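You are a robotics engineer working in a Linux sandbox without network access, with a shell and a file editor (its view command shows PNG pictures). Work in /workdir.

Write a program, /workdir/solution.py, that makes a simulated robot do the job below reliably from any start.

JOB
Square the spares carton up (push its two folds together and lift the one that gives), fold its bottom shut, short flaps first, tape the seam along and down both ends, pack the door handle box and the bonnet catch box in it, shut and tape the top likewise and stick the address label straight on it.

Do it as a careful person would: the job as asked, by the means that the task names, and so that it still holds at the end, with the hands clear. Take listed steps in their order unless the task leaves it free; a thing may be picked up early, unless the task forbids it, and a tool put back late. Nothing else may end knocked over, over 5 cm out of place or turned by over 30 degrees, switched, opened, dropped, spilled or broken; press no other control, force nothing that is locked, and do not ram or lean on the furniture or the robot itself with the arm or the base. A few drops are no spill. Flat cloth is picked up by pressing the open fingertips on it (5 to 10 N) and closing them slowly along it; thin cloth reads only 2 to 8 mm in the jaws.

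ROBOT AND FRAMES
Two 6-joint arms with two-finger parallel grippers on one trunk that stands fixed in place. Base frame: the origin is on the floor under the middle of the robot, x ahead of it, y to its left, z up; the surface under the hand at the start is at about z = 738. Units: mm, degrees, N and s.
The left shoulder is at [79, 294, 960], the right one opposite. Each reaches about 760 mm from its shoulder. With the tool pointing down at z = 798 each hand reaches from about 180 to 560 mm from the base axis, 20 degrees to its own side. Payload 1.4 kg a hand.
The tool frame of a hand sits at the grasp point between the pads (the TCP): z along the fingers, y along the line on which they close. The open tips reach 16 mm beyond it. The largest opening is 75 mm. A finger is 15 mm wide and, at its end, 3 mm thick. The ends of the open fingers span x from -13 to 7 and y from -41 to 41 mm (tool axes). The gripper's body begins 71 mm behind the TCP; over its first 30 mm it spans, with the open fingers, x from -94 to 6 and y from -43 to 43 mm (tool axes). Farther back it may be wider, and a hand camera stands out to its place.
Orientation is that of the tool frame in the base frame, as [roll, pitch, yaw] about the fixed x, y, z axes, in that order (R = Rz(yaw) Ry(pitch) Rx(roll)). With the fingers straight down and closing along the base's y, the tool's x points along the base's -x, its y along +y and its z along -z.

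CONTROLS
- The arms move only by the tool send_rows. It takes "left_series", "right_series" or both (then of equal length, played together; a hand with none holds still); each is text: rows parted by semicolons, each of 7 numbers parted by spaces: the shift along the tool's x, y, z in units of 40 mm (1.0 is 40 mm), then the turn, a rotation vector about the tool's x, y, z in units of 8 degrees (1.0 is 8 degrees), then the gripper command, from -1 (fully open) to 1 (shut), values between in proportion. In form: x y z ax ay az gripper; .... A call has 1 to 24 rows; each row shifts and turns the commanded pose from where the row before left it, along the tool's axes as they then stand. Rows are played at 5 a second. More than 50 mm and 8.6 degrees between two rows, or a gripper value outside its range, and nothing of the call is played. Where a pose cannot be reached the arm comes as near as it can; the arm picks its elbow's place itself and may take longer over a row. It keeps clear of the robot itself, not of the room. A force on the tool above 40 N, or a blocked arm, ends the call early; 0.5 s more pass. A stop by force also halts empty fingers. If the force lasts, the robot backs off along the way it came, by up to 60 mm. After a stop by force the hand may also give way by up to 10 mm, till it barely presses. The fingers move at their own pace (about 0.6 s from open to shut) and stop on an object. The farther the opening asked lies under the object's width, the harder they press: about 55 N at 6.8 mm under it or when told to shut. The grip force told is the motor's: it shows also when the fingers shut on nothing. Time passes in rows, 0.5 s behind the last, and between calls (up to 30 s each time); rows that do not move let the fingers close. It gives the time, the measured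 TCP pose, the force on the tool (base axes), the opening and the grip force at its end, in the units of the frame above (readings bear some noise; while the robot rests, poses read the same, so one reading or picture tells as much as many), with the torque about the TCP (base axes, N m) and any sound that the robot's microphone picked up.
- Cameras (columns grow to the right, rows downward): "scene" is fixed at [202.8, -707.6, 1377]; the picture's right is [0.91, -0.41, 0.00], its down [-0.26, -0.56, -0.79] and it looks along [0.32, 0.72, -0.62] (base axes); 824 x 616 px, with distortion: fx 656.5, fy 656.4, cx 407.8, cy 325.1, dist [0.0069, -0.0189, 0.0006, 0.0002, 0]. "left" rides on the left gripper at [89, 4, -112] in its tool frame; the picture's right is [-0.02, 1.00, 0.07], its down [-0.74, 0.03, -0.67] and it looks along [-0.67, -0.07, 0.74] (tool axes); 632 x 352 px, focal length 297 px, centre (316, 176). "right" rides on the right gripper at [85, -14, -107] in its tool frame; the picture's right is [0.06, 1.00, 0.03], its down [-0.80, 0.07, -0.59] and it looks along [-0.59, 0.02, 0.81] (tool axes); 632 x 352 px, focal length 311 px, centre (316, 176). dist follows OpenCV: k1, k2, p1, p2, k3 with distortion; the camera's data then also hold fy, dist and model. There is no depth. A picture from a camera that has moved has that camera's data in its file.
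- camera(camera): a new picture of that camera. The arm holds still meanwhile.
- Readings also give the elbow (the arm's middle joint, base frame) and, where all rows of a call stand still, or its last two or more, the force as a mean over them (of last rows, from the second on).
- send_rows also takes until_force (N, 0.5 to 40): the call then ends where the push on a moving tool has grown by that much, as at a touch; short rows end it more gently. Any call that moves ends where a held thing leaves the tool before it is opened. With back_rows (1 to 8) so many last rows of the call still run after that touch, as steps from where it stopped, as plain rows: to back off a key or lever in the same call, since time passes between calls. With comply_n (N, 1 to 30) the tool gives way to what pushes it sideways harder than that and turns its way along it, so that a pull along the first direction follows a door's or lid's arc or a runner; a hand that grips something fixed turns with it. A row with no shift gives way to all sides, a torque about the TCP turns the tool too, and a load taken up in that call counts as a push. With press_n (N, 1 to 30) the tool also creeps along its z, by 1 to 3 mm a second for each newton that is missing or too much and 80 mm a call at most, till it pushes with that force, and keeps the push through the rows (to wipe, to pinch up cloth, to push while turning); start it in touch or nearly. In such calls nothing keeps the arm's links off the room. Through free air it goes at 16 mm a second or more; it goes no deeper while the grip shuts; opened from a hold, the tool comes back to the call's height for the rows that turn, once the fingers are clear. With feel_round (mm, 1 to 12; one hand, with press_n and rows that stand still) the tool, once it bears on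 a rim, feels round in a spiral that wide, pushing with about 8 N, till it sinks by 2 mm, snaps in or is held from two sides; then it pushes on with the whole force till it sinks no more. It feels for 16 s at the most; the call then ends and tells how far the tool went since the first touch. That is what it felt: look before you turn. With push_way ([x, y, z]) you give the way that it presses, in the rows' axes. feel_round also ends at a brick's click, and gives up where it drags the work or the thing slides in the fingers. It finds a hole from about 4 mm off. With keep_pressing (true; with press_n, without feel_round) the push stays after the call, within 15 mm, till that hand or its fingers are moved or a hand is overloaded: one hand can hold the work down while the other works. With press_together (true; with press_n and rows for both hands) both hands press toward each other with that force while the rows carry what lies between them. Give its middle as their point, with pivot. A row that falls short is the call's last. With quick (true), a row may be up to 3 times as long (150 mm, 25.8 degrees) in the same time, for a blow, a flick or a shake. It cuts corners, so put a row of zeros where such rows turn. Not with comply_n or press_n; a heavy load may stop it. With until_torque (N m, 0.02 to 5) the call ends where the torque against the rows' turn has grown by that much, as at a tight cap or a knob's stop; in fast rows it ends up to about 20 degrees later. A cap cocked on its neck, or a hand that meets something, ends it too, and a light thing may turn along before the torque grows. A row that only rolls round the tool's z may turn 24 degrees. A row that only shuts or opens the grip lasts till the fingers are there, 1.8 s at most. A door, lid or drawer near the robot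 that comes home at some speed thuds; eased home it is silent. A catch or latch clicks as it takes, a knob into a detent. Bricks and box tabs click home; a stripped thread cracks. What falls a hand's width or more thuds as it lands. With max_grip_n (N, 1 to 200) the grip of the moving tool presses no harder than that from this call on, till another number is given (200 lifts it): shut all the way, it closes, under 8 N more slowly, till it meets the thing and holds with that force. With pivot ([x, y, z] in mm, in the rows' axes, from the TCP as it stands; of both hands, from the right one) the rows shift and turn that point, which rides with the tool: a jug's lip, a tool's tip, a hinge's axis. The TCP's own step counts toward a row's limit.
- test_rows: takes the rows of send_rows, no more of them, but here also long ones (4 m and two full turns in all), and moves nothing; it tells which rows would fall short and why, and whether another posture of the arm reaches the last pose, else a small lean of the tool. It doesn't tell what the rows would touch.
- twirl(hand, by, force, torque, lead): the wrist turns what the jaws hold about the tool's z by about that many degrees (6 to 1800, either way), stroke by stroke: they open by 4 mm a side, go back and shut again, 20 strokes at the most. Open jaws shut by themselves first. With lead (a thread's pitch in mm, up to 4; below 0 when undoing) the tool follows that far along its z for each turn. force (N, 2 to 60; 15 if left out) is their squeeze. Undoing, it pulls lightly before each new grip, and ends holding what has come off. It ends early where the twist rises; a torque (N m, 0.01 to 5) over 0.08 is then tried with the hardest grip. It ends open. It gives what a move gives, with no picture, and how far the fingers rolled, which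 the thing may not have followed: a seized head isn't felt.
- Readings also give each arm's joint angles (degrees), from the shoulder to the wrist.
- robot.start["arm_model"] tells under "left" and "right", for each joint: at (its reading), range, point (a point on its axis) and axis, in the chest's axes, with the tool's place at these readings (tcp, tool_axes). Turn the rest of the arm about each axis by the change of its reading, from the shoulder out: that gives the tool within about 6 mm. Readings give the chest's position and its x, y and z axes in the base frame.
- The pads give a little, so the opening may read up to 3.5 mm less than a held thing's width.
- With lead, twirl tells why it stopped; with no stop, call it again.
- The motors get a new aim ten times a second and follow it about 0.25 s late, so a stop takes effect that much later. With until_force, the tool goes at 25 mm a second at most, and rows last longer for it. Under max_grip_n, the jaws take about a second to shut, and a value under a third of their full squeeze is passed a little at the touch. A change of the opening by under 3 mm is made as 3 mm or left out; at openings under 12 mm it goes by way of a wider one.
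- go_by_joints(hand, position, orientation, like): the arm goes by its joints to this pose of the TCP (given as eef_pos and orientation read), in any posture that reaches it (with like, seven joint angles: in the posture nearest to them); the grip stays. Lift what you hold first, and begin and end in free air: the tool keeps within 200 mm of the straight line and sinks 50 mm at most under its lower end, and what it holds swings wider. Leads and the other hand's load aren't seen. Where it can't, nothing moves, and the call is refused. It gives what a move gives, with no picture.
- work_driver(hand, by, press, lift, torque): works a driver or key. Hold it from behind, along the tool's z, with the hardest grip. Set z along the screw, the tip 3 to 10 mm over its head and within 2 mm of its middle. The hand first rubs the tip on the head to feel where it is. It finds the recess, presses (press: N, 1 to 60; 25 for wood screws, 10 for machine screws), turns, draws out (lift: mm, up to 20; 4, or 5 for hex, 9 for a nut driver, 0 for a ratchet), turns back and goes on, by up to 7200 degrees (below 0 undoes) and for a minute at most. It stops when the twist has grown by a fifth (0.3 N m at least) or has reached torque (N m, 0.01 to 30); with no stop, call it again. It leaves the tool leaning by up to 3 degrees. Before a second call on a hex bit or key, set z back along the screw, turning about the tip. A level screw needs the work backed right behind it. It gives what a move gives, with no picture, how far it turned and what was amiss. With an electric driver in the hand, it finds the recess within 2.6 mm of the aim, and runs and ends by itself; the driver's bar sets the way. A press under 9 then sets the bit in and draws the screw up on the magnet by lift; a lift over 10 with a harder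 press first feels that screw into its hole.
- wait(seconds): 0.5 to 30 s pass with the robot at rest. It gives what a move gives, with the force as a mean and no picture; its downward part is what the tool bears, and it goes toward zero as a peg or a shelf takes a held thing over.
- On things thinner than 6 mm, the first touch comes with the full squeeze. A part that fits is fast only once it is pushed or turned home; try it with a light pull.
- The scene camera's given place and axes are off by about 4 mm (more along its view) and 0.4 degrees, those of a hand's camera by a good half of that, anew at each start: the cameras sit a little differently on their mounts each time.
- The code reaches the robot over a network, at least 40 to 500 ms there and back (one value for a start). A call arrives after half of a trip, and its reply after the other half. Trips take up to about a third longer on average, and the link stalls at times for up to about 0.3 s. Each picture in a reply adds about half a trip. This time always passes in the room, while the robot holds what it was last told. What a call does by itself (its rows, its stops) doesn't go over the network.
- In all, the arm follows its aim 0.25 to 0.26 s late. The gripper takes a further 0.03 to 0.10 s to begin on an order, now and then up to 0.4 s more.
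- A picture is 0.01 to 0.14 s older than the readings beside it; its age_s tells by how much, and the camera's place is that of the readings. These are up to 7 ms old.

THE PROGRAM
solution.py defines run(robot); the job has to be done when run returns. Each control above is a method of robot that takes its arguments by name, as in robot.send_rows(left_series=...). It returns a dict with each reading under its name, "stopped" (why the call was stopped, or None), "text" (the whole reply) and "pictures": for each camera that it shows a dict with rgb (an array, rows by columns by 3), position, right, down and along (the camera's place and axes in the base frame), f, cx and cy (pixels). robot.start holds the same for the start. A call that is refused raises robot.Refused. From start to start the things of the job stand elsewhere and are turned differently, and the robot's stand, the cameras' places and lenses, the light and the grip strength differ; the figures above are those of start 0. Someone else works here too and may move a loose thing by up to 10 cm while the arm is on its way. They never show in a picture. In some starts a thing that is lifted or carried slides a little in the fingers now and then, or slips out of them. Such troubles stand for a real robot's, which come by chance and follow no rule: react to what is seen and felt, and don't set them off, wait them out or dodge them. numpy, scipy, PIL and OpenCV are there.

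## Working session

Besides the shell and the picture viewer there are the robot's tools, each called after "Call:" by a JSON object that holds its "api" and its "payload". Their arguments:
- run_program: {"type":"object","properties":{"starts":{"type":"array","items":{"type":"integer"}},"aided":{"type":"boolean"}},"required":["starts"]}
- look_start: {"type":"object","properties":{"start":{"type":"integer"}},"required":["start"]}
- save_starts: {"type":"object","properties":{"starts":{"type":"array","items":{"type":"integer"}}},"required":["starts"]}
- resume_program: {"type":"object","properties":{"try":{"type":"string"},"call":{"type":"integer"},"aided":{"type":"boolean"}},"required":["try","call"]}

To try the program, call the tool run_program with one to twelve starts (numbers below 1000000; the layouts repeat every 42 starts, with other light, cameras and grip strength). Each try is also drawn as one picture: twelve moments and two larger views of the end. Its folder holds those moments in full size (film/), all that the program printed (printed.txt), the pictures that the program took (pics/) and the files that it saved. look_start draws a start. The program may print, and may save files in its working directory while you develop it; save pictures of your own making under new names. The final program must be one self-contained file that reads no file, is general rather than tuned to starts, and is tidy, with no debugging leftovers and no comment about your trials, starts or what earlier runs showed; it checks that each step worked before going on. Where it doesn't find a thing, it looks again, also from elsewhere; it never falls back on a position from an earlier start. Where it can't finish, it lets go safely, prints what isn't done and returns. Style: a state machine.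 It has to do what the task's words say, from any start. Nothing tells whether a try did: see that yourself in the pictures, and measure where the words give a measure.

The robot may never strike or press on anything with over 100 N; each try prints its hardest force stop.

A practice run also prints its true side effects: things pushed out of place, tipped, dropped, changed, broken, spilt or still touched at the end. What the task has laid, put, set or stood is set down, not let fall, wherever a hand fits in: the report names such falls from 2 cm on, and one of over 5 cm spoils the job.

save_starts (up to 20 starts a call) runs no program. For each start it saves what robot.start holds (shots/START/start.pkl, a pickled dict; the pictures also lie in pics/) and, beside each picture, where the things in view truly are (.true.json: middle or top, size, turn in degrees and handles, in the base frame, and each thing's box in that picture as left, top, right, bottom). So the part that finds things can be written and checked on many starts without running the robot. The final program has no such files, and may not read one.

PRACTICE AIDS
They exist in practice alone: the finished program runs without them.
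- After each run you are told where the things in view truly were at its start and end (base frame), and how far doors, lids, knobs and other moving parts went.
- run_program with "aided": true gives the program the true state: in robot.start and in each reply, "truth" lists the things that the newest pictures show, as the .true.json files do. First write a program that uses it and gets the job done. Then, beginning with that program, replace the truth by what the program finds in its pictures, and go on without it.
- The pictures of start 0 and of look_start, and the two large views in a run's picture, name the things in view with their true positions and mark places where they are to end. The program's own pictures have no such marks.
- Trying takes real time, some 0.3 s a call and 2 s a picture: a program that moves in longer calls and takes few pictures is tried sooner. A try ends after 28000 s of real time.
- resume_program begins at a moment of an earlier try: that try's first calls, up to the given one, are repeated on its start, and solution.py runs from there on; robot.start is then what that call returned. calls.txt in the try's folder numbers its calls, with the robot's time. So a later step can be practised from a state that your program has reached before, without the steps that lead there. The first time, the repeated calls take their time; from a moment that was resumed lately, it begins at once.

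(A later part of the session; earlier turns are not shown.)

Call:
{"api": "run_program", "payload": {"starts": [403,404,405,406,408,409,410,412,413,415,416,417], "aided": false}}

```text
start 403: the program ran to its end; ended at 1849 s after 966 calls; force stops 0; side effects: none; picture: runs/098_start403/film.png
truly, at the start (base frame, mm): spares carton middle [373.0, -157.0, 750.0], turned -147.0 degrees; door handle box middle [602.0, -17.0, 765.0], turned -104.0 degrees; spares carton inside top [348.0, -120.0, 827.0], turned -147.0 degrees; bonnet catch box middle [467.0, -14.0, 766.0], turned 84.0 degrees; address label middle [707.0, -90.0, 823.0], turned -165.0 degrees; spares carton back wall middle [247.0, -239.0, 759.0], turned to 178.0 degrees (shut 90.0, open 0.0); spares carton back bottom flap middle [199.0, -165.0, 759.0], turned to 0.0 degrees (shut 90.0, open 0.0); spares carton front bottom flap middle [324.0, -83.0, 750.0], turned to 0.0 degrees (shut 90.0, open 0.0); spares carton left wall middle [398.0, -140.0, 756.0], turned to 2.0 degrees (shut 90.0, open 0.0); spares carton left bottom flap middle [351.0, -69.0, 756.0], turned to 0.0 degrees (shut 90.0, open 0.0); spares carton right bottom flap middle [176.0, -185.0, 752.0], turned to -0.0 degrees (shut 90.0, open 0.0); spares carton back top flap middle [296.0, -313.0, 759.0], turned to 0.0 degrees (shut 90.0, open 0.0); spares carton front top flap middle [421.0, -231.0, 750.0], turned to 0.0 degrees (shut 90.0, open 0.0); spares carton left top flap middle [444.0, -211.0, 756.0], turned to 0.0 degrees (shut 90.0, open 0.0); blue tape gun middle [162.0, -501.0, 777.0], turned -6.0 degrees
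truly, at the end (base frame, mm): spares carton middle [466.0, -33.0, 800.0], turned -44.0 degrees; address label middle [436.0, -71.0, 853.0], turned -134.0 degrees; spares carton back top flap middle [391.0, -120.0, 851.0], turned to 90.2 degrees (shut 90.0, open 0.0); blue tape gun middle [157.0, -496.0, 777.0], turned -3.0 degrees; spares carton back wall middle [365.0, -148.0, 801.0], turned to 92.5 degrees (shut 90.0, open 0.0); spares carton right top flap middle [464.0, -139.0, 847.0], turned to 90.0 degrees (shut 90.0, open 0.0); spares carton left top flap middle [367.0, -42.0, 847.0], turned to 90.0 degrees (shut 90.0, open 0.0); spares carton left wall middle [338.0, -16.0, 801.0], turned to 87.5 degrees (shut 90.0, open 0.0); spares carton front top flap middle [440.0, -60.0, 851.0], turned to 90.3 degrees (shut 90.0, open 0.0); spares carton right wall middle [492.0, -164.0, 800.0], turned to 87.5 degrees (shut 90.0, open 0.0)
truly, parts that move: spares carton back wall turns from 90 (shut) to 0 (open) degrees: 178 at the start, 45 to 178 on the way, 92.5 at the end; spares carton back bottom flap turns from 90 (shut) to 0 (open) degrees: 0 at the start, -18.8 to 90.3 on the way, 90 at the end; spares carton front bottom flap turns from 90 (shut) to 0 (open) degrees: 0 at the start, -15.5 to 90.3 on the way, 90 at the end; spares carton left wall turns from 90 (shut) to 0 (open) degrees: 2 at the start, 2 to 135 on the way, 87.5 at the end; spares carton left bottom flap turns from 90 (shut) to 0 (open) degrees: 0 at the start, -15.3 to 148.9 on the way, 89.7 at the end; spares carton right bottom flap turns from 90 (shut) to 0 (open) degrees: -0 at the start, -0 to 144.6 on the way, 89.7 at the end; spares carton back top flap turns from 90 (shut) to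 0 (open) degrees: 0 at the start, -7.4 to 90.3 on the way, 90.2 at the end; spares carton front top flap turns from 90 (shut) to 0 (open) degrees: 0 at the start, -0.8 to 90.3 on the way, 90.3 at the end
The carton is packed, taped and labelled.

start 404: the program ran to its end; ended at 1971 s after 973 calls; force stops 0; side effects: none; picture: runs/098_start404/film.png
truly, at the start (base frame, mm): spares carton middle [400.0, -149.0, 733.0], turned -84.0 degrees; door handle box middle [311.0, 22.0, 749.0], turned 136.0 degrees; spares carton inside top [356.0, -153.0, 809.0], turned -84.0 degrees; bonnet catch box middle [276.0, 156.0, 750.0], turned -13.0 degrees; address label middle [514.0, 130.0, 806.0], turned -84.0 degrees; spares carton back wall middle [416.0, -298.0, 742.0], turned to 178.0 degrees (shut 90.0, open 0.0); spares carton right wall middle [419.0, -328.0, 735.0], turned to 2.0 degrees (shut 90.0, open 0.0); spares carton back bottom flap middle [328.0, -307.0, 742.0], turned to 0.0 degrees (shut 90.0, open 0.0); spares carton right bottom flap middle [335.0, -337.0, 735.0], turned to -0.0 degrees (shut 90.0, open 0.0); spares carton back top flap middle [504.0, -288.0, 742.0], turned to 0.0 degrees (shut 90.0, open 0.0); spares carton right top flap middle [504.0, -319.0, 735.0], turned to -0.0 degrees (shut 90.0, open 0.0); spares carton front bottom flap middle [312.0, -158.0, 733.0], turned to 0.0 degrees (shut 90.0, open 0.0); spares carton left wall middle [397.0, -119.0, 739.0], turned to 2.0 degrees (shut 90.0, open 0.0); spares carton front top flap middle [489.0, -139.0, 733.0], turned to 0.0 degrees (shut 90.0, open 0.0); spares carton left bottom flap middle [313.0, -128.0, 739.0], turned to 0.0 degrees (shut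 90.0, open 0.0); label feeder middle [540.0, 133.0, 768.0], turned -84.0 degrees
truly, at the end (base frame, mm): spares carton middle [476.0, -37.0, 783.0], turned -45.0 degrees; address label middle [448.0, -69.0, 837.0], turned -135.0 degrees; spares carton back top flap middle [398.0, -123.0, 834.0], turned to 90.2 degrees (shut 90.0, open 0.0); spares carton back wall middle [371.0, -150.0, 783.0], turned to 91.7 degrees (shut 90.0, open 0.0); spares carton right top flap middle [472.0, -143.0, 830.0], turned to 89.9 degrees (shut 90.0, open 0.0); spares carton left top flap middle [375.0, -45.0, 830.0], turned to 89.9 degrees (shut 90.0, open 0.0); spares carton left wall middle [347.0, -19.0, 783.0], turned to 88.3 degrees (shut 90.0, open 0.0); spares carton front top flap middle [449.0, -65.0, 834.0], turned to 89.9 degrees (shut 90.0, open 0.0); spares carton back bottom flap middle [398.0, -123.0, 733.0], turned to 90.0 degrees (shut 90.0, open 0.0); spares carton right wall middle [499.0, -169.0, 783.0], turned to 88.3 degrees (shut 90.0, open 0.0)
truly, parts that move: spares carton back wall turns from 90 (shut) to 0 (open) degrees: 178 at the start, 45 to 178 on the way, 91.7 at the end; spares carton right wall turns from 90 (shut) to 0 (open) degrees: 2 at the start, 2 to 135 on the way, 88.3 at the end; spares carton back bottom flap turns from 90 (shut) to 0 (open) degrees: 0 at the start, -17.6 to 90.3 on the way, 90 at the end; spares carton right bottom flap turns from 90 (shut) to 0 (open) degrees: -0 at the start, -0.4 to 144.5 on the way, 89.7 at the end; spares carton back top flap turns from 90 (shut) to 0 (open) degrees: 0 at the start, -8.9 to 90.3 on the way, 90.2 at the end; spares carton right top flap turns from 90 (shut) to 0 (open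) degrees: -0 at the start, -0 to 133.8 on the way, 89.9 at the end; spares carton front bottom flap turns from 90 (shut) to 0 (open) degrees: 0 at the start, -14.1 to 90.3 on the way, 90 at the end; spares carton left wall turns from 90 (shut) to 0 (open) degrees: 2 at the start, 2 to 135 on the way, 88.3 at the end
take_gun: the tape gun is no longer where it was
take_gun: stopped in row 9 (right hand): the held thing left the tool; the commanded pose is now the measured one
The carton is packed, taped and labelled.

start 405: the program ran to its end; ended at 2449 s after 1101 calls; force stops 0; side effects: none; picture: runs/098_start405/film.png
truly, at the start (base frame, mm): spares carton middle [409.0, -136.0, 738.0], turned -81.0 degrees; door handle box middle [459.0, 19.0, 754.0], turned -9.0 degrees; spares carton inside top [365.0, -143.0, 815.0], turned -81.0 degrees; bonnet catch box middle [452.0, 177.0, 755.0], turned 0.0 degrees; address label middle [614.0, 37.0, 811.0], turned -63.0 degrees; spares carton back bottom flap middle [345.0, -298.0, 747.0], turned to 0.0 degrees (shut 90.0, open 0.0); spares carton front bottom flap middle [321.0, -150.0, 738.0], turned to 0.0 degrees (shut 90.0, open 0.0); spares carton left bottom flap middle [320.0, -119.0, 745.0], turned to 0.0 degrees (shut 90.0, open 0.0); spares carton right bottom flap middle [354.0, -327.0, 741.0], turned to -0.0 degrees (shut 90.0, open 0.0); spares carton back wall middle [433.0, -283.0, 747.0], turned to 178.0 degrees (shut 90.0, open 0.0); spares carton left wall middle [404.0, -106.0, 745.0], turned to 2.0 degrees (shut 90.0, open 0.0); spares carton right wall middle [438.0, -313.0, 741.0], turned to 2.0 degrees (shut 90.0, open 0.0); spares carton back top flap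 middle [521.0, -269.0, 747.0], turned to 0.0 degrees (shut 90.0, open 0.0); spares carton front top flap middle [497.0, -121.0, 738.0], turned to 0.0 degrees (shut 90.0, open 0.0); spares carton left top flap middle [488.0, -92.0, 745.0], turned to 0.0 degrees (shut 90.0, open 0.0); spares carton right top flap middle [522.0, -300.0, 741.0], turned to -0.0 degrees (shut 90.0, open 0.0)
truly, at the end (base frame, mm): spares carton middle [427.0, -134.0, 789.0], turned -40.0 degrees; address label middle [401.0, -164.0, 841.0], turned -128.0 degrees; spares carton back top flap middle [356.0, -226.0, 839.0], turned to 90.2 degrees (shut 90.0, open 0.0); spares carton left top flap middle [327.0, -149.0, 835.0], turned to 90.0 degrees (shut 90.0, open 0.0); spares carton back wall middle [331.0, -255.0, 789.0], turned to 92.0 degrees (shut 90.0, open 0.0); spares carton right top flap middle [431.0, -240.0, 835.0], turned to 90.0 degrees (shut 90.0, open 0.0); spares carton front top flap middle [402.0, -164.0, 839.0], turned to 90.3 degrees (shut 90.0, open 0.0); spares carton left wall middle [297.0, -126.0, 789.0], turned to 88.0 degrees (shut 90.0, open 0.0); spares carton right wall middle [461.0, -264.0, 789.0], turned to 88.0 degrees (shut 90.0, open 0.0)
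truly, parts that move: spares carton back bottom flap turns from 90 (shut) to 0 (open) degrees: 0 at the start, -19.2 to 90.3 on the way, 90 at the end; spares carton front bottom flap turns from 90 (shut) to 0 (open) degrees: 0 at the start, -14.3 to 90.3 on the way, 90 at the end; spares carton left bottom flap turns from 90 (shut) to 0 (open) degrees: 0 at the start, -15.6 to 148.6 on the way, 89.7 at the end; spares carton right bottom flap turns from 90 (shut) to 0 (open) degrees: -0 at the start, -0.3 to 143.8 on the way, 89.7 at the end; spares carton back wall turns from 90 (shut) to 0 (open) degrees: 178 at the start, 45 to 178 on the way, 92 at the end; spares carton left wall turns from 90 (shut) to 0 (open) degrees: 2 at the start, 2 to 135 on the way, 88 at the end; spares carton right wall turns from 90 (shut) to 0 (open) degrees: 2 at the start, 2 to 135 on the way, 88 at the end; spares carton back top flap turns from 90 (shut) to 0 (open) degrees: 0 at the start, -8.7 to 90.3 on the way, 90.2 at the end
take_gun: stopped in row 5 (right hand): the held thing left the tool; the commanded pose is now the measured one
tape: stopped in row 10 (right hand): the held thing left the tool; the commanded pose is now the measured one
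The carton is packed, taped and labelled.

start 406: the program ran to its end; ended at 1946 s after 920 calls; force stops 0; side effects: none; picture: runs/098_start406/film.png
truly, at the start (base frame, mm): spares carton middle [465.0, -106.0, 736.0], turned -96.0 degrees; door handle box middle [334.0, 94.0, 752.0], turned 86.0 degrees; spares carton inside top [420.0, -102.0, 812.0], turned -96.0 degrees; bonnet catch box middle [388.0, 248.0, 753.0], turned -118.0 degrees; address label middle [568.0, 185.0, 809.0], turned -83.0 degrees; spares carton back bottom flap middle [361.0, -246.0, 745.0], turned to 0.0 degrees (shut 90.0, open 0.0); spares carton front bottom flap middle [376.0, -97.0, 736.0], turned to 0.0 degrees (shut 90.0, open 0.0); spares carton left bottom flap middle [383.0, -67.0, 742.0], turned to 0.0 degrees (shut 90.0, open 0.0); spares carton right bottom flap middle [362.0, -277.0, 738.0], turned to -0.0 degrees (shut 90.0, open 0.0); spares carton back wall middle [450.0, -255.0, 745.0], turned to 178.0 degrees (shut 90.0, open 0.0); spares carton left wall middle [468.0, -76.0, 742.0], turned to 2.0 degrees (shut 90.0, open 0.0); label feeder middle [594.0, 188.0, 771.0], turned -83.0 degrees; spares carton right wall middle [447.0, -285.0, 738.0], turned to 2.0 degrees (shut 90.0, open 0.0); spares carton left top flap middle [552.0, -85.0, 742.0], turned to 0.0 degrees (shut 90.0, open 0.0); spares carton back top flap middle [538.0, -264.0, 745.0], turned to 0.0 degrees (shut 90.0, open 0.0); spares carton front top flap middle [553.0, -115.0, 736.0], turned to 0.0 degrees (shut 90.0, open 0.0)
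truly, at the end (base frame, mm): spares carton middle [472.0, -25.0, 786.0], turned -43.0 degrees; address label middle [442.0, -57.0, 839.0], turned -132.0 degrees; spares carton back top flap middle [396.0, -112.0, 837.0], turned to 90.2 degrees (shut 90.0, open 0.0); spares carton back wall middle [370.0, -140.0, 786.0], turned to 91.9 degrees (shut 90.0, open 0.0); spares carton right top flap middle [470.0, -130.0, 833.0], turned to 90.0 degrees (shut 90.0, open 0.0); spares carton left top flap middle [372.0, -35.0, 833.0], turned to 90.0 degrees (shut 90.0, open 0.0); spares carton front top flap middle [446.0, -53.0, 837.0], turned to 90.3 degrees (shut 90.0, open 0.0); spares carton left wall middle [343.0, -9.0, 786.0], turned to 88.1 degrees (shut 90.0, open 0.0); spares carton right wall middle [499.0, -156.0, 786.0], turned to 88.1 degrees (shut 90.0, open 0.0)
truly, parts that move: spares carton back bottom flap turns from 90 (shut) to 0 (open) degrees: 0 at the start, -19.9 to 90.3 on the way, 90 at the end; spares carton front bottom flap turns from 90 (shut) to 0 (open) degrees: 0 at the start, -15 to 90.3 on the way, 90 at the end; spares carton left bottom flap turns from 90 (shut) to 0 (open) degrees: 0 at the start, -14.9 to 150.6 on the way, 89.7 at the end; spares carton right bottom flap turns from 90 (shut) to 0 (open) degrees: -0 at the start, -0.1 to 145.4 on the way, 89.7 at the end; spares carton back wall turns from 90 (shut) to 0 (open) degrees: 178 at the start, 45 to 178 on the way, 91.9 at the end; spares carton left wall turns from 90 (shut) to 0 (open) degrees: 2 at the start, 2 to 135 on the way, 88.1 at the end; spares carton right wall turns from 90 (shut) to 0 (open) degrees: 2 at the start, 2 to 135 on the way, 88.1 at the end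; spares carton left top flap turns from 90 (shut) to 0 (open) degrees: 0 at the start, -14.7 to 136.2 on the way, 90 at the end
The carton is packed, taped and labelled.

start 408: the program ran to its end; ended at 2065 s after 1095 calls; force stops 0; side effects: none; picture: runs/098_start408/film.png
truly, at the start (base frame, mm): spares carton middle [365.0, -22.0, 737.0], turned -88.0 degrees; door handle box middle [362.0, 138.0, 753.0], turned -166.0 degrees; spares carton inside top [320.0, -24.0, 814.0], turned -88.0 degrees; bonnet catch box middle [337.0, 298.0, 754.0], turned -60.0 degrees; address label middle [538.0, 256.0, 811.0], turned -83.0 degrees; spares carton front bottom flap middle [276.0, -25.0, 737.0], turned to 0.0 degrees (shut 90.0, open 0.0); spares carton left bottom flap middle [279.0, 5.0, 744.0], turned to 0.0 degrees (shut 90.0, open 0.0); spares carton left wall middle [364.0, 8.0, 744.0], turned to 2.0 degrees (shut 90.0, open 0.0); spares carton back wall middle [370.0, -172.0, 746.0], turned to 178.0 degrees (shut 90.0, open 0.0); spares carton back bottom flap middle [281.0, -175.0, 746.0], turned to 0.0 degrees (shut 90.0, open 0.0); spares carton right bottom flap middle [286.0, -205.0, 740.0], turned to -0.0 degrees (shut 90.0, open 0.0); spares carton right wall middle [370.0, -203.0, 740.0], turned to 2.0 degrees (shut 90.0, open 0.0); spares carton left top flap middle [449.0, 10.0, 744.0], turned to 0.0 degrees (shut 90.0, open 0.0); spares carton front top flap middle [454.0, -20.0, 737.0], turned to 0.0 degrees (shut 90.0, open 0.0); spares carton back top flap middle [458.0, -170.0, 746.0], turned to 0.0 degrees (shut 90.0, open 0.0); spares carton right top flap middle [455.0, -200.0, 740.0], turned to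 -0.0 degrees (shut 90.0, open 0.0)
truly, at the end (base frame, mm): spares carton middle [469.0, -50.0, 788.0], turned -47.0 degrees; address label middle [443.0, -80.0, 841.0], turned -136.0 degrees; spares carton back top flap middle [389.0, -134.0, 838.0], turned to 90.2 degrees (shut 90.0, open 0.0); spares carton back wall middle [361.0, -160.0, 788.0], turned to 92.5 degrees (shut 90.0, open 0.0); spares carton right top flap middle [461.0, -156.0, 835.0], turned to 90.0 degrees (shut 90.0, open 0.0); spares carton left top flap middle [369.0, -54.0, 835.0], turned to 90.0 degrees (shut 90.0, open 0.0); spares carton left wall middle [342.0, -27.0, 788.0], turned to 87.5 degrees (shut 90.0, open 0.0); spares carton front top flap middle [441.0, -76.0, 838.0], turned to 90.3 degrees (shut 90.0, open 0.0); spares carton right wall middle [488.0, -183.0, 788.0], turned to 87.5 degrees (shut 90.0, open 0.0)
truly, parts that move: spares carton front bottom flap turns from 90 (shut) to 0 (open) degrees: 0 at the start, -12.6 to 90.3 on the way, 90 at the end; spares carton left bottom flap turns from 90 (shut) to 0 (open) degrees: 0 at the start, -15.4 to 148.6 on the way, 89.7 at the end; spares carton left wall turns from 90 (shut) to 0 (open) degrees: 2 at the start, 2 to 135 on the way, 87.5 at the end; spares carton back wall turns from 90 (shut) to 0 (open) degrees: 178 at the start, 45 to 178 on the way, 92.5 at the end; spares carton back bottom flap turns from 90 (shut) to 0 (open) degrees: 0 at the start, -19.4 to 90.3 on the way, 90 at the end; spares carton right bottom flap turns from 90 (shut) to 0 (open) degrees: -0 at the start, -0.4 to 144.8 on the way, 89.7 at the end; spares carton right wall turns from 90 (shut) to 0 (open) degrees: 2 at the start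, 2 to 135 on the way, 87.5 at the end; spares carton left top flap turns from 90 (shut) to 0 (open) degrees: 0 at the start, -15.3 to 148.9 on the way, 90 at the end
tape: stopped in row 24 (right hand): the held thing left the tool; the commanded pose is now the measured one
pack: the bonnet catch box is no longer where it was
The carton is packed, taped and labelled.

start 409: the program ran to its end; ended at 1855 s after 920 calls; force stops 0; side effects: none; picture: runs/098_start409/film.png
truly, at the start (base frame, mm): spares carton middle [367.0, -145.0, 746.0], turned -108.0 degrees; door handle box middle [414.0, 86.0, 762.0], turned 167.0 degrees; spares carton inside top [325.0, -131.0, 823.0], turned -108.0 degrees; bonnet catch box middle [492.0, 203.0, 763.0], turned 78.0 degrees; address label middle [615.0, 139.0, 820.0], turned -111.0 degrees; spares carton left bottom flap middle [296.0, -90.0, 753.0], turned to 0.0 degrees (shut 90.0, open 0.0); spares carton front bottom flap middle [283.0, -117.0, 746.0], turned to 0.0 degrees (shut 90.0, open 0.0); spares carton left wall middle [377.0, -116.0, 753.0], turned to 2.0 degrees (shut 90.0, open 0.0); spares carton back bottom flap middle [236.0, -259.0, 756.0], turned to 0.0 degrees (shut 90.0, open 0.0); spares carton back wall middle [320.0, -287.0, 756.0], turned to 178.0 degrees (shut 90.0, open 0.0); spares carton right bottom flap middle [230.0, -289.0, 749.0], turned to -0.0 degrees (shut 90.0, open 0.0); spares carton left top flap middle [458.0, -143.0, 753.0], turned to 0.0 degrees (shut 90.0, open 0.0); spares carton front top flap middle [452.0, -173.0, 746.0], turned to 0.0 degrees (shut 90.0, open 0.0); spares carton right wall middle [311.0, -316.0, 749.0], turned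 to 2.0 degrees (shut 90.0, open 0.0); spares carton back top flap middle [404.0, -315.0, 756.0], turned to 0.0 degrees (shut 90.0, open 0.0); spares carton right top flap middle [391.0, -343.0, 749.0], turned to -0.0 degrees (shut 90.0, open 0.0)
truly, at the end (base frame, mm): spares carton middle [471.0, -45.0, 797.0], turned -46.0 degrees; address label middle [446.0, -75.0, 850.0], turned -134.0 degrees; spares carton back top flap middle [393.0, -130.0, 848.0], turned to 90.2 degrees (shut 90.0, open 0.0); spares carton back wall middle [366.0, -157.0, 797.0], turned to 92.5 degrees (shut 90.0, open 0.0); spares carton right top flap middle [466.0, -151.0, 844.0], turned to 90.0 degrees (shut 90.0, open 0.0); spares carton left top flap middle [371.0, -51.0, 844.0], turned to 90.0 degrees (shut 90.0, open 0.0); spares carton left wall middle [344.0, -25.0, 797.0], turned to 87.5 degrees (shut 90.0, open 0.0); spares carton front top flap middle [444.0, -72.0, 848.0], turned to 90.3 degrees (shut 90.0, open 0.0); spares carton right wall middle [493.0, -177.0, 797.0], turned to 87.5 degrees (shut 90.0, open 0.0)
truly, parts that move: spares carton left bottom flap turns from 90 (shut) to 0 (open) degrees: 0 at the start, -15.9 to 149.4 on the way, 89.7 at the end; spares carton front bottom flap turns from 90 (shut) to 0 (open) degrees: 0 at the start, -13.3 to 90.3 on the way, 90 at the end; spares carton left wall turns from 90 (shut) to 0 (open) degrees: 2 at the start, 2 to 135 on the way, 87.5 at the end; spares carton back bottom flap turns from 90 (shut) to 0 (open) degrees: 0 at the start, -15.8 to 90.3 on the way, 90 at the end; spares carton back wall turns from 90 (shut) to 0 (open) degrees: 178 at the start, 45 to 178 on the way, 92.5 at the end; spares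 carton right bottom flap turns from 90 (shut) to 0 (open) degrees: -0 at the start, -0.2 to 144.6 on the way, 89.7 at the end; spares carton left top flap turns from 90 (shut) to 0 (open) degrees: 0 at the start, -16.2 to 138.4 on the way, 90 at the end; spares carton front top flap turns from 90 (shut) to 0 (open) degrees: 0 at the start, -18.7 to 90.3 on the way, 90.3 at the end
The carton is packed, taped and labelled.

start 410: the program ran to its end; ended at 2067 s after 911 calls; force stops 0; side effects: none; picture: runs/098_start410/film.png
truly, at the start (base frame, mm): spares carton middle [393.0, -232.0, 738.0], turned -87.0 degrees; door handle box middle [332.0, 131.0, 755.0], turned 173.0 degrees; spares carton inside top [348.0, -234.0, 815.0], turned -87.0 degrees; bonnet catch box middle [245.0, -16.0, 756.0], turned -163.0 degrees; address label middle [511.0, 152.0, 812.0], turned -60.0 degrees; spares carton left bottom flap middle [306.0, -206.0, 745.0], turned to 0.0 degrees (shut 90.0, open 0.0); spares carton front bottom flap middle [304.0, -237.0, 738.0], turned to 0.0 degrees (shut 90.0, open 0.0); spares carton left wall middle [391.0, -202.0, 745.0], turned to 2.0 degrees (shut 90.0, open 0.0); spares carton left top flap middle [476.0, -198.0, 745.0], turned to 0.0 degrees (shut 90.0, open 0.0); spares carton back bottom flap middle [311.0, -386.0, 748.0], turned to 0.0 degrees (shut 90.0, open 0.0); spares carton front top flap middle [481.0, -228.0, 738.0], turned to 0.0 degrees (shut 90.0, open 0.0); spares carton back wall middle [400.0, -382.0, 748.0], turned to 178.0 degrees (shut 90.0, open 0.0); spares carton right bottom flap middle [317.0, -416.0, 741.0], turned to -0.0 degrees (shut 90.0, open 0.0); label feeder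 middle [534.0, 165.0, 774.0], turned -60.0 degrees; spares carton right wall middle [402.0, -412.0, 741.0], turned to 2.0 degrees (shut 90.0, open 0.0); spares carton back top flap middle [489.0, -377.0, 748.0], turned to 0.0 degrees (shut 90.0, open 0.0)
truly, at the end (base frame, mm): spares carton middle [467.0, -84.0, 789.0], turned -44.0 degrees; address label middle [439.0, -114.0, 843.0], turned -134.0 degrees; spares carton back top flap middle [391.0, -171.0, 840.0], turned to 90.2 degrees (shut 90.0, open 0.0); spares carton back wall middle [365.0, -198.0, 789.0], turned to 92.5 degrees (shut 90.0, open 0.0); spares carton left top flap middle [368.0, -92.0, 836.0], turned to 89.9 degrees (shut 90.0, open 0.0); spares carton right top flap middle [464.0, -190.0, 836.0], turned to 89.9 degrees (shut 90.0, open 0.0); spares carton front top flap middle [441.0, -111.0, 840.0], turned to 90.0 degrees (shut 90.0, open 0.0); spares carton left wall middle [339.0, -67.0, 789.0], turned to 87.5 degrees (shut 90.0, open 0.0); spares carton right wall middle [492.0, -216.0, 789.0], turned to 87.5 degrees (shut 90.0, open 0.0)
truly, parts that move: spares carton left bottom flap turns from 90 (shut) to 0 (open) degrees: 0 at the start, -15.4 to 149.1 on the way, 89.7 at the end; spares carton front bottom flap turns from 90 (shut) to 0 (open) degrees: 0 at the start, -14.4 to 90.3 on the way, 90 at the end; spares carton left wall turns from 90 (shut) to 0 (open) degrees: 2 at the start, 2 to 135 on the way, 87.5 at the end; spares carton left top flap turns from 90 (shut) to 0 (open) degrees: 0 at the start, -15 to 133.5 on the way, 89.9 at the end; spares carton back bottom flap turns from 90 (shut) to 0 (open) degrees: 0 at the start, -17.4 to 90.3 on the way,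 90 at the end; spares carton front top flap turns from 90 (shut) to 0 (open) degrees: 0 at the start, -18.9 to 90.3 on the way, 90 at the end; spares carton back wall turns from 90 (shut) to 0 (open) degrees: 178 at the start, 45 to 178 on the way, 92.5 at the end; spares carton right bottom flap turns from 90 (shut) to 0 (open) degrees: -0 at the start, -0.4 to 144.2 on the way, 89.7 at the end
The carton is packed, taped and labelled.

start 412: the program ran to its end; ended at 2711 s after 1221 calls; force stops 0; side effects: none; picture: runs/098_start412/film.png
truly, at the start (base frame, mm): spares carton middle [364.0, -157.0, 740.0], turned -143.0 degrees; door handle box middle [522.0, 183.0, 755.0], turned 47.0 degrees; spares carton inside top [337.0, -121.0, 816.0], turned -143.0 degrees; bonnet catch box middle [598.0, -122.0, 756.0], turned -47.0 degrees; address label middle [628.0, 52.0, 813.0], turned -158.0 degrees; spares carton left wall middle [388.0, -139.0, 746.0], turned to 2.0 degrees (shut 90.0, open 0.0); spares carton left top flap middle [439.0, -206.0, 746.0], turned to 0.0 degrees (shut 90.0, open 0.0); spares carton front top flap middle [417.0, -228.0, 740.0], turned to 0.0 degrees (shut 90.0, open 0.0); spares carton left bottom flap middle [337.0, -71.0, 746.0], turned to 0.0 degrees (shut 90.0, open 0.0); spares carton front bottom flap middle [310.0, -86.0, 740.0], turned to 0.0 degrees (shut 90.0, open 0.0); spares carton back wall middle [244.0, -247.0, 749.0], turned to 178.0 degrees (shut 90.0, open 0.0); spares carton back top flap middle [297.0, -318.0, 749.0], turned to 0.0 degrees (shut 90.0, open 0.0); spares carton back bottom flap middle [191.0, -176.0, 749.0], turned to 0.0 degrees (shut 90.0, open 0.0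); leaflet middle [664.0, -312.0, 871.0], turned -135.0 degrees; label feeder middle [638.0, 28.0, 775.0], turned -158.0 degrees; blue tape gun middle [185.0, -528.0, 767.0], turned -35.0 degrees
truly, at the end (base frame, mm): spares carton middle [473.0, -35.0, 790.0], turned -85.0 degrees; door handle box middle [439.0, -48.0, 762.0], turned -86.0 degrees; bonnet catch box middle [369.0, -56.0, 763.0], turned -84.0 degrees; address label middle [628.0, 52.0, 813.0], turned -158.0 degrees; spares carton back top flap middle [321.0, -56.0, 879.0], turned to 0.2 degrees (shut 90.0, open 0.0); spares carton right top flap middle [412.0, -189.0, 831.0], turned to -98.9 degrees (shut 90.0, open 0.0); spares carton left top flap middle [392.0, 23.0, 836.0], turned to 90.8 degrees (shut 90.0, open 0.0); spares carton right wall middle [407.0, -152.0, 790.0], turned to 87.6 degrees (shut 90.0, open 0.0); spares carton left wall middle [387.0, 61.0, 790.0], turned to 87.6 degrees (shut 90.0, open 0.0); blue tape gun middle [202.0, -545.0, 767.0], turned -19.0 degrees; spares carton back wall middle [321.0, -56.0, 790.0], turned to 92.4 degrees (shut 90.0, open 0.0); spares carton front top flap middle [476.0, -35.0, 879.0], turned to -4.6 degrees (shut 90.0, open 0.0); spares carton right bottom flap middle [402.0, -114.0, 743.0], turned to 89.7 degrees (shut 90.0, open 0.0)
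truly, parts that move: spares carton left wall turns from 90 (shut) to 0 (open) degrees: 2 at the start, 2 to 135 on the way, 87.6 at the end; spares carton left top flap turns from 90 (shut) to 0 (open) degrees: 0 at the start, -15.9 to 149.8 on the way, 90.8 at the end; spares carton front top flap turns from 90 (shut) to 0 (open) degrees: 0 at the start, -19.4 to 3.8 on the way, -4.6 at the end; spares carton left bottom flap turns from 90 (shut) to 0 (open) degrees: 0 at the start, -15.4 to 148.9 on the way, 89.7 at the end; spares carton front bottom flap turns from 90 (shut) to 0 (open) degrees: 0 at the start, -15.2 to 90.3 on the way, 90 at the end; spares carton back wall turns from 90 (shut) to 0 (open) degrees: 178 at the start, 45 to 178 on the way, 92.4 at the end; spares carton back top flap turns from 90 (shut) to 0 (open) degrees: 0 at the start, -5.4 to 1.7 on the way, 0.2 at the end; spares carton back bottom flap turns from 90 (shut) to 0 (open) degrees: 0 at the start, -15.6 to 90.3 on the way, 90 at the end
fold_short: the short flaps do not stay down
fold_short: the short flaps do not stay down
fold_short: the short flaps do not stay down
fold_short: the short flaps do not stay down
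fold_short: the short flaps do not stay down
fold_short: the short flaps do not stay down
fold_short: the short flaps do not stay down
fold_short: the short flaps do not stay down
fold_short: the short flaps do not stay down
fold_short: the short flaps do not stay down
Not done: fold the top; tape the top; stick the label on straight; put the tape gun back

start 413: the program ran to its end; ended at 2003 s after 926 calls; force stops 0; side effects: none; picture: runs/098_start413/film.png
truly, at the start (base frame, mm): spares carton middle [370.0, -164.0, 736.0], turned -93.0 degrees; door handle box middle [392.0, 69.0, 753.0], turned 153.0 degrees; spares carton inside top [325.0, -161.0, 812.0], turned -93.0 degrees; bonnet catch box middle [337.0, 173.0, 754.0], turned 166.0 degrees; address label middle [580.0, 85.0, 809.0], turned -92.0 degrees; spares carton back wall middle [360.0, -313.0, 745.0], turned to 178.0 degrees (shut 90.0, open 0.0); spares carton front bottom flap middle [281.0, -158.0, 736.0], turned to 0.0 degrees (shut 90.0, open 0.0); spares carton left wall middle [371.0, -134.0, 742.0], turned to 2.0 degrees (shut 90.0, open 0.0); spares carton back bottom flap middle [272.0, -308.0, 745.0], turned to 0.0 degrees (shut 90.0, open 0.0); spares carton left bottom flap middle [287.0, -128.0, 742.0], turned to 0.0 degrees (shut 90.0, open 0.0); spares carton right wall middle [359.0, -344.0, 738.0], turned to 2.0 degrees (shut 90.0, open 0.0); spares carton right bottom flap middle [274.0, -338.0, 738.0], turned to -0.0 degrees (shut 90.0, open 0.0); spares carton front top flap middle [458.0, -169.0, 736.0], turned to 0.0 degrees (shut 90.0, open 0.0); spares carton left top flap middle [456.0, -139.0, 742.0], turned to 0.0 degrees (shut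 90.0, open 0.0); spares carton back top flap middle [449.0, -319.0, 745.0], turned to 0.0 degrees (shut 90.0, open 0.0); spares carton right top flap middle [443.0, -348.0, 738.0], turned to -0.0 degrees (shut 90.0, open 0.0)
truly, at the end (base frame, mm): spares carton middle [466.0, -48.0, 786.0], turned -39.0 degrees; address label middle [441.0, -80.0, 839.0], turned -129.0 degrees; spares carton back top flap middle [398.0, -142.0, 837.0], turned to 90.2 degrees (shut 90.0, open 0.0); spares carton back wall middle [373.0, -171.0, 786.0], turned to 92.5 degrees (shut 90.0, open 0.0); spares carton left top flap middle [368.0, -65.0, 833.0], turned to 90.0 degrees (shut 90.0, open 0.0); spares carton right top flap middle [472.0, -155.0, 833.0], turned to 90.0 degrees (shut 90.0, open 0.0); spares carton front top flap middle [442.0, -78.0, 837.0], turned to 90.3 degrees (shut 90.0, open 0.0); spares carton left wall middle [337.0, -42.0, 786.0], turned to 87.5 degrees (shut 90.0, open 0.0); spares carton right wall middle [502.0, -178.0, 786.0], turned to 87.5 degrees (shut 90.0, open 0.0)
truly, parts that move: spares carton back wall turns from 90 (shut) to 0 (open) degrees: 178 at the start, 45 to 178 on the way, 92.5 at the end; spares carton front bottom flap turns from 90 (shut) to 0 (open) degrees: 0 at the start, -14.5 to 90.3 on the way, 90 at the end; spares carton left wall turns from 90 (shut) to 0 (open) degrees: 2 at the start, 2 to 135 on the way, 87.5 at the end; spares carton back bottom flap turns from 90 (shut) to 0 (open) degrees: 0 at the start, -20 to 90.3 on the way, 90 at the end; spares carton left bottom flap turns from 90 (shut) to 0 (open) degrees: 0 at the start, -15.5 to 149.5 on the way, 89.7 at the end; spares carton right wall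 turns from 90 (shut) to 0 (open) degrees: 2 at the start, 2 to 135 on the way, 87.5 at the end; spares carton right bottom flap turns from 90 (shut) to 0 (open) degrees: -0 at the start, -0 to 144.6 on the way, 89.7 at the end; spares carton front top flap turns from 90 (shut) to 0 (open) degrees: 0 at the start, -20.4 to 90.3 on the way, 90.3 at the end
The carton is packed, taped and labelled.

start 415: the program ran to its end; ended at 1763 s after 881 calls; force stops 0; side effects: none; picture: runs/098_start415/film.png
truly, at the start (base frame, mm): spares carton middle [394.0, -71.0, 737.0], turned -96.0 degrees; door handle box middle [381.0, 189.0, 753.0], turned 134.0 degrees; spares carton inside top [349.0, -66.0, 814.0], turned -96.0 degrees; bonnet catch box middle [317.0, 99.0, 754.0], turned -169.0 degrees; address label middle [521.0, 107.0, 811.0], turned -103.0 degrees; spares carton left bottom flap middle [312.0, -32.0, 744.0], turned to 0.0 degrees (shut 90.0, open 0.0); spares carton front bottom flap middle [305.0, -61.0, 737.0], turned to 0.0 degrees (shut 90.0, open 0.0); spares carton left wall middle [397.0, -41.0, 744.0], turned to 2.0 degrees (shut 90.0, open 0.0); spares carton back bottom flap middle [289.0, -210.0, 746.0], turned to 0.0 degrees (shut 90.0, open 0.0); spares carton back wall middle [377.0, -220.0, 746.0], turned to 178.0 degrees (shut 90.0, open 0.0); spares carton right bottom flap middle [290.0, -241.0, 740.0], turned to -0.0 degrees (shut 90.0, open 0.0); spares carton left top flap middle [481.0, -50.0, 744.0], turned to 0.0 degrees (shut 90.0, open 0.0); spares carton right wall middle [374.0, -250.0, 740.0], turned to 2.0 degrees (shut 90.0, open 0.0); spares carton front top flap middle [482.0, -81.0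, 737.0], turned to 0.0 degrees (shut 90.0, open 0.0); label feeder middle [546.0, 101.0, 773.0], turned -103.0 degrees; spares carton back top flap middle [466.0, -230.0, 746.0], turned to 0.0 degrees (shut 90.0, open 0.0)
truly, at the end (base frame, mm): spares carton middle [458.0, -62.0, 788.0], turned -46.0 degrees; address label middle [427.0, -91.0, 841.0], turned -135.0 degrees; spares carton back top flap middle [379.0, -147.0, 839.0], turned to 90.2 degrees (shut 90.0, open 0.0); spares carton back wall middle [351.0, -173.0, 788.0], turned to 92.4 degrees (shut 90.0, open 0.0); spares carton right top flap middle [451.0, -168.0, 835.0], turned to 90.0 degrees (shut 90.0, open 0.0); spares carton left top flap middle [358.0, -67.0, 835.0], turned to 90.0 degrees (shut 90.0, open 0.0); spares carton left wall middle [330.0, -41.0, 788.0], turned to 87.6 degrees (shut 90.0, open 0.0); spares carton front top flap middle [430.0, -89.0, 838.0], turned to 90.3 degrees (shut 90.0, open 0.0); blue tape gun middle [397.0, -535.0, 765.0], turned 69.0 degrees; spares carton right wall middle [479.0, -195.0, 788.0], turned to 87.6 degrees (shut 90.0, open 0.0)
truly, parts that move: spares carton left bottom flap turns from 90 (shut) to 0 (open) degrees: 0 at the start, -15.3 to 149.3 on the way, 89.7 at the end; spares carton front bottom flap turns from 90 (shut) to 0 (open) degrees: 0 at the start, -14.6 to 90.3 on the way, 90 at the end; spares carton left wall turns from 90 (shut) to 0 (open) degrees: 2 at the start, 2 to 135 on the way, 87.6 at the end; spares carton back bottom flap turns from 90 (shut) to 0 (open) degrees: 0 at the start, -19.4 to 90.3 on the way, 90 at the end; spares carton back wall turns from 90 (shut) to 0 (open) degrees: 178 at the start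, 45 to 178 on the way, 92.4 at the end; spares carton right bottom flap turns from 90 (shut) to 0 (open) degrees: -0 at the start, -0.5 to 144.7 on the way, 89.7 at the end; spares carton left top flap turns from 90 (shut) to 0 (open) degrees: 0 at the start, -15.6 to 149.5 on the way, 90 at the end; spares carton right wall turns from 90 (shut) to 0 (open) degrees: 2 at the start, 2 to 135 on the way, 87.6 at the end
The carton is packed, taped and labelled.

start 416: the program ran to its end; ended at 2016 s after 1015 calls; force stops 0; side effects: none; picture: runs/098_start416/film.png
truly, at the start (base frame, mm): spares carton middle [351.0, -170.0, 732.0], turned -3.0 degrees; door handle box middle [375.0, 302.0, 748.0], turned -5.0 degrees; spares carton inside top [348.0, -215.0, 809.0], turned -3.0 degrees; bonnet catch box middle [298.0, 134.0, 749.0], turned -161.0 degrees; address label middle [508.0, 198.0, 806.0], turned -99.0 degrees; spares carton left wall middle [321.0, -168.0, 739.0], turned to 2.0 degrees (shut 90.0, open 0.0); spares carton left bottom flap middle [316.0, -253.0, 739.0], turned to 0.0 degrees (shut 90.0, open 0.0); spares carton front bottom flap middle [346.0, -259.0, 732.0], turned to 0.0 degrees (shut 90.0, open 0.0); spares carton left top flap middle [326.0, -83.0, 739.0], turned to 0.0 degrees (shut 90.0, open 0.0); spares carton front top flap middle [356.0, -81.0, 732.0], turned to 0.0 degrees (shut 90.0, open 0.0); spares carton back wall middle [501.0, -179.0, 742.0], turned to 178.0 degrees (shut 90.0, open 0.0); spares carton back bottom flap middle [495.0, -268.0, 742.0], turned to 0.0 degrees (shut 90.0, open 0.0); spares carton back top flap middle [506.0, -90.0, 742.0], turned to 0.0 degrees (shut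 90.0, open 0.0); spares carton right bottom flap middle [526.0, -266.0, 735.0], turned to -0.0 degrees (shut 90.0, open 0.0); label feeder middle [534.0, 194.0, 768.0], turned -99.0 degrees; leaflet middle [722.0, -133.0, 863.0], turned -91.0 degrees
truly, at the end (base frame, mm): spares carton middle [472.0, -39.0, 783.0], turned -45.0 degrees; address label middle [442.0, -73.0, 836.0], turned -133.0 degrees; spares carton back top flap middle [395.0, -125.0, 834.0], turned to 90.2 degrees (shut 90.0, open 0.0); spares carton back wall middle [368.0, -152.0, 783.0], turned to 92.3 degrees (shut 90.0, open 0.0); spares carton right top flap middle [468.0, -145.0, 830.0], turned to 90.0 degrees (shut 90.0, open 0.0); spares carton left top flap middle [372.0, -46.0, 830.0], turned to 90.0 degrees (shut 90.0, open 0.0); spares carton left wall middle [344.0, -21.0, 783.0], turned to 87.7 degrees (shut 90.0, open 0.0); spares carton front top flap middle [445.0, -66.0, 834.0], turned to 90.3 degrees (shut 90.0, open 0.0); spares carton right wall middle [496.0, -171.0, 783.0], turned to 87.7 degrees (shut 90.0, open 0.0); spares carton back bottom flap middle [395.0, -125.0, 732.0], turned to 90.0 degrees (shut 90.0, open 0.0)
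truly, parts that move: spares carton left wall turns from 90 (shut) to 0 (open) degrees: 2 at the start, 2 to 135 on the way, 87.7 at the end; spares carton left bottom flap turns from 90 (shut) to 0 (open) degrees: 0 at the start, -15.3 to 149.2 on the way, 89.7 at the end; spares carton front bottom flap turns from 90 (shut) to 0 (open) degrees: 0 at the start, -16.1 to 90.3 on the way, 90 at the end; spares carton left top flap turns from 90 (shut) to 0 (open) degrees: 0 at the start, -15.3 to 149.2 on the way, 90 at the end; spares carton front top flap turns from 90 (shut) to 0 (open) degrees: 0 at the start, -2.2 to 90.3 on the way, 90.3 at the end; spares carton back wall turns from 90 (shut) to 0 (open) degrees: 178 at the start, 45 to 178 on the way, 92.3 at the end; spares carton back bottom flap turns from 90 (shut) to 0 (open) degrees: 0 at the start, -18.7 to 90.3 on the way, 90 at the end; spares carton back top flap turns from 90 (shut) to 0 (open) degrees: 0 at the start, -9.3 to 90.3 on the way, 90.2 at the end
pack: stopped in row 18 (right hand): the held thing left the tool; the commanded pose is now the measured one
The carton is packed, taped and labelled.

start 417: the program ran to its end; ended at 2045 s after 985 calls; force stops 0; side effects: none; picture: runs/098_start417/film.png
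truly, at the start (base frame, mm): door handle box middle [545.0, 137.0, 761.0], turned 102.0 degrees; spares carton inside top [458.0, -34.0, 823.0], turned -153.0 degrees; bonnet catch box middle [678.0, 88.0, 762.0], turned -180.0 degrees; address label middle [708.0, -50.0, 819.0], turned -126.0 degrees; spares carton back wall middle [344.0, -141.0, 755.0], turned to 178.0 degrees (shut 90.0, open 0.0); spares carton back bottom flap middle [304.0, -61.0, 755.0], turned to 0.0 degrees (shut 90.0, open 0.0); spares carton back top flap middle [384.0, -220.0, 755.0], turned to 0.0 degrees (shut 90.0, open 0.0); spares carton front bottom flap middle [438.0, 6.0, 746.0], turned to 0.0 degrees (shut 90.0, open 0.0); spares carton left bottom flap middle [467.0, 16.0, 753.0], turned to 0.0 degrees (shut 90.0, open 0.0); spares carton left wall middle [505.0, -60.0, 753.0], turned to 2.0 degrees (shut 90.0, open 0.0); spares carton front top flap middle [518.0, -153.0, 746.0], turned to 0.0 degrees (shut 90.0, open 0.0); spares carton left top flap middle [543.0, -136.0, 753.0], turned to 0.0 degrees (shut 90.0, open 0.0); blue tape gun middle [306.0, -498.0, 773.0], turned -21.0 degrees
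truly, at the end (base frame, mm): spares carton middle [476.0, -46.0, 797.0], turned -45.0 degrees; address label middle [446.0, -78.0, 850.0], turned -134.0 degrees; spares carton back top flap middle [399.0, -132.0, 847.0], turned to 90.2 degrees (shut 90.0, open 0.0); spares carton back wall middle [372.0, -159.0, 797.0], turned to 92.4 degrees (shut 90.0, open 0.0); blue tape gun middle [314.0, -504.0, 773.0], turned -19.0 degrees; spares carton right top flap middle [472.0, -152.0, 844.0], turned to 89.9 degrees (shut 90.0, open 0.0); spares carton left top flap middle [376.0, -53.0, 844.0], turned to 89.9 degrees (shut 90.0, open 0.0); spares carton left wall middle [348.0, -28.0, 797.0], turned to 87.6 degrees (shut 90.0, open 0.0); spares carton front top flap middle [449.0, -73.0, 848.0], turned to 89.7 degrees (shut 90.0, open 0.0); spares carton right wall middle [500.0, -178.0, 797.0], turned to 87.6 degrees (shut 90.0, open 0.0)
truly, parts that move: spares carton back wall turns from 90 (shut) to 0 (open) degrees: 178 at the start, 45 to 178 on the way, 92.4 at the end; spares carton back bottom flap turns from 90 (shut) to 0 (open) degrees: 0 at the start, -15.9 to 90.3 on the way, 90 at the end; spares carton back top flap turns from 90 (shut) to 0 (open) degrees: 0 at the start, -8.2 to 90.3 on the way, 90.2 at the end; spares carton front bottom flap turns from 90 (shut) to 0 (open) degrees: 0 at the start, -14.3 to 90.3 on the way, 90 at the end; spares carton left bottom flap turns from 90 (shut) to 0 (open) degrees: 0 at the start, -15.6 to 149.1 on the way, 89.7 at the end; spares carton left wall turns from 90 (shut) to 0 (open) degrees: 2 at the start, 2 to 135 on the way, 87.6 at the end; spares carton front top flap turns from 90 (shut) to 0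 (open) degrees: 0 at the start, -2 to 90.3 on the way, 89.7 at the end; spares carton left top flap turns from 90 (shut) to 0 (open) degrees: 0 at the start, -15.5 to 138.6 on the way, 89.9 at the end
The carton is packed, taped and labelled.
```

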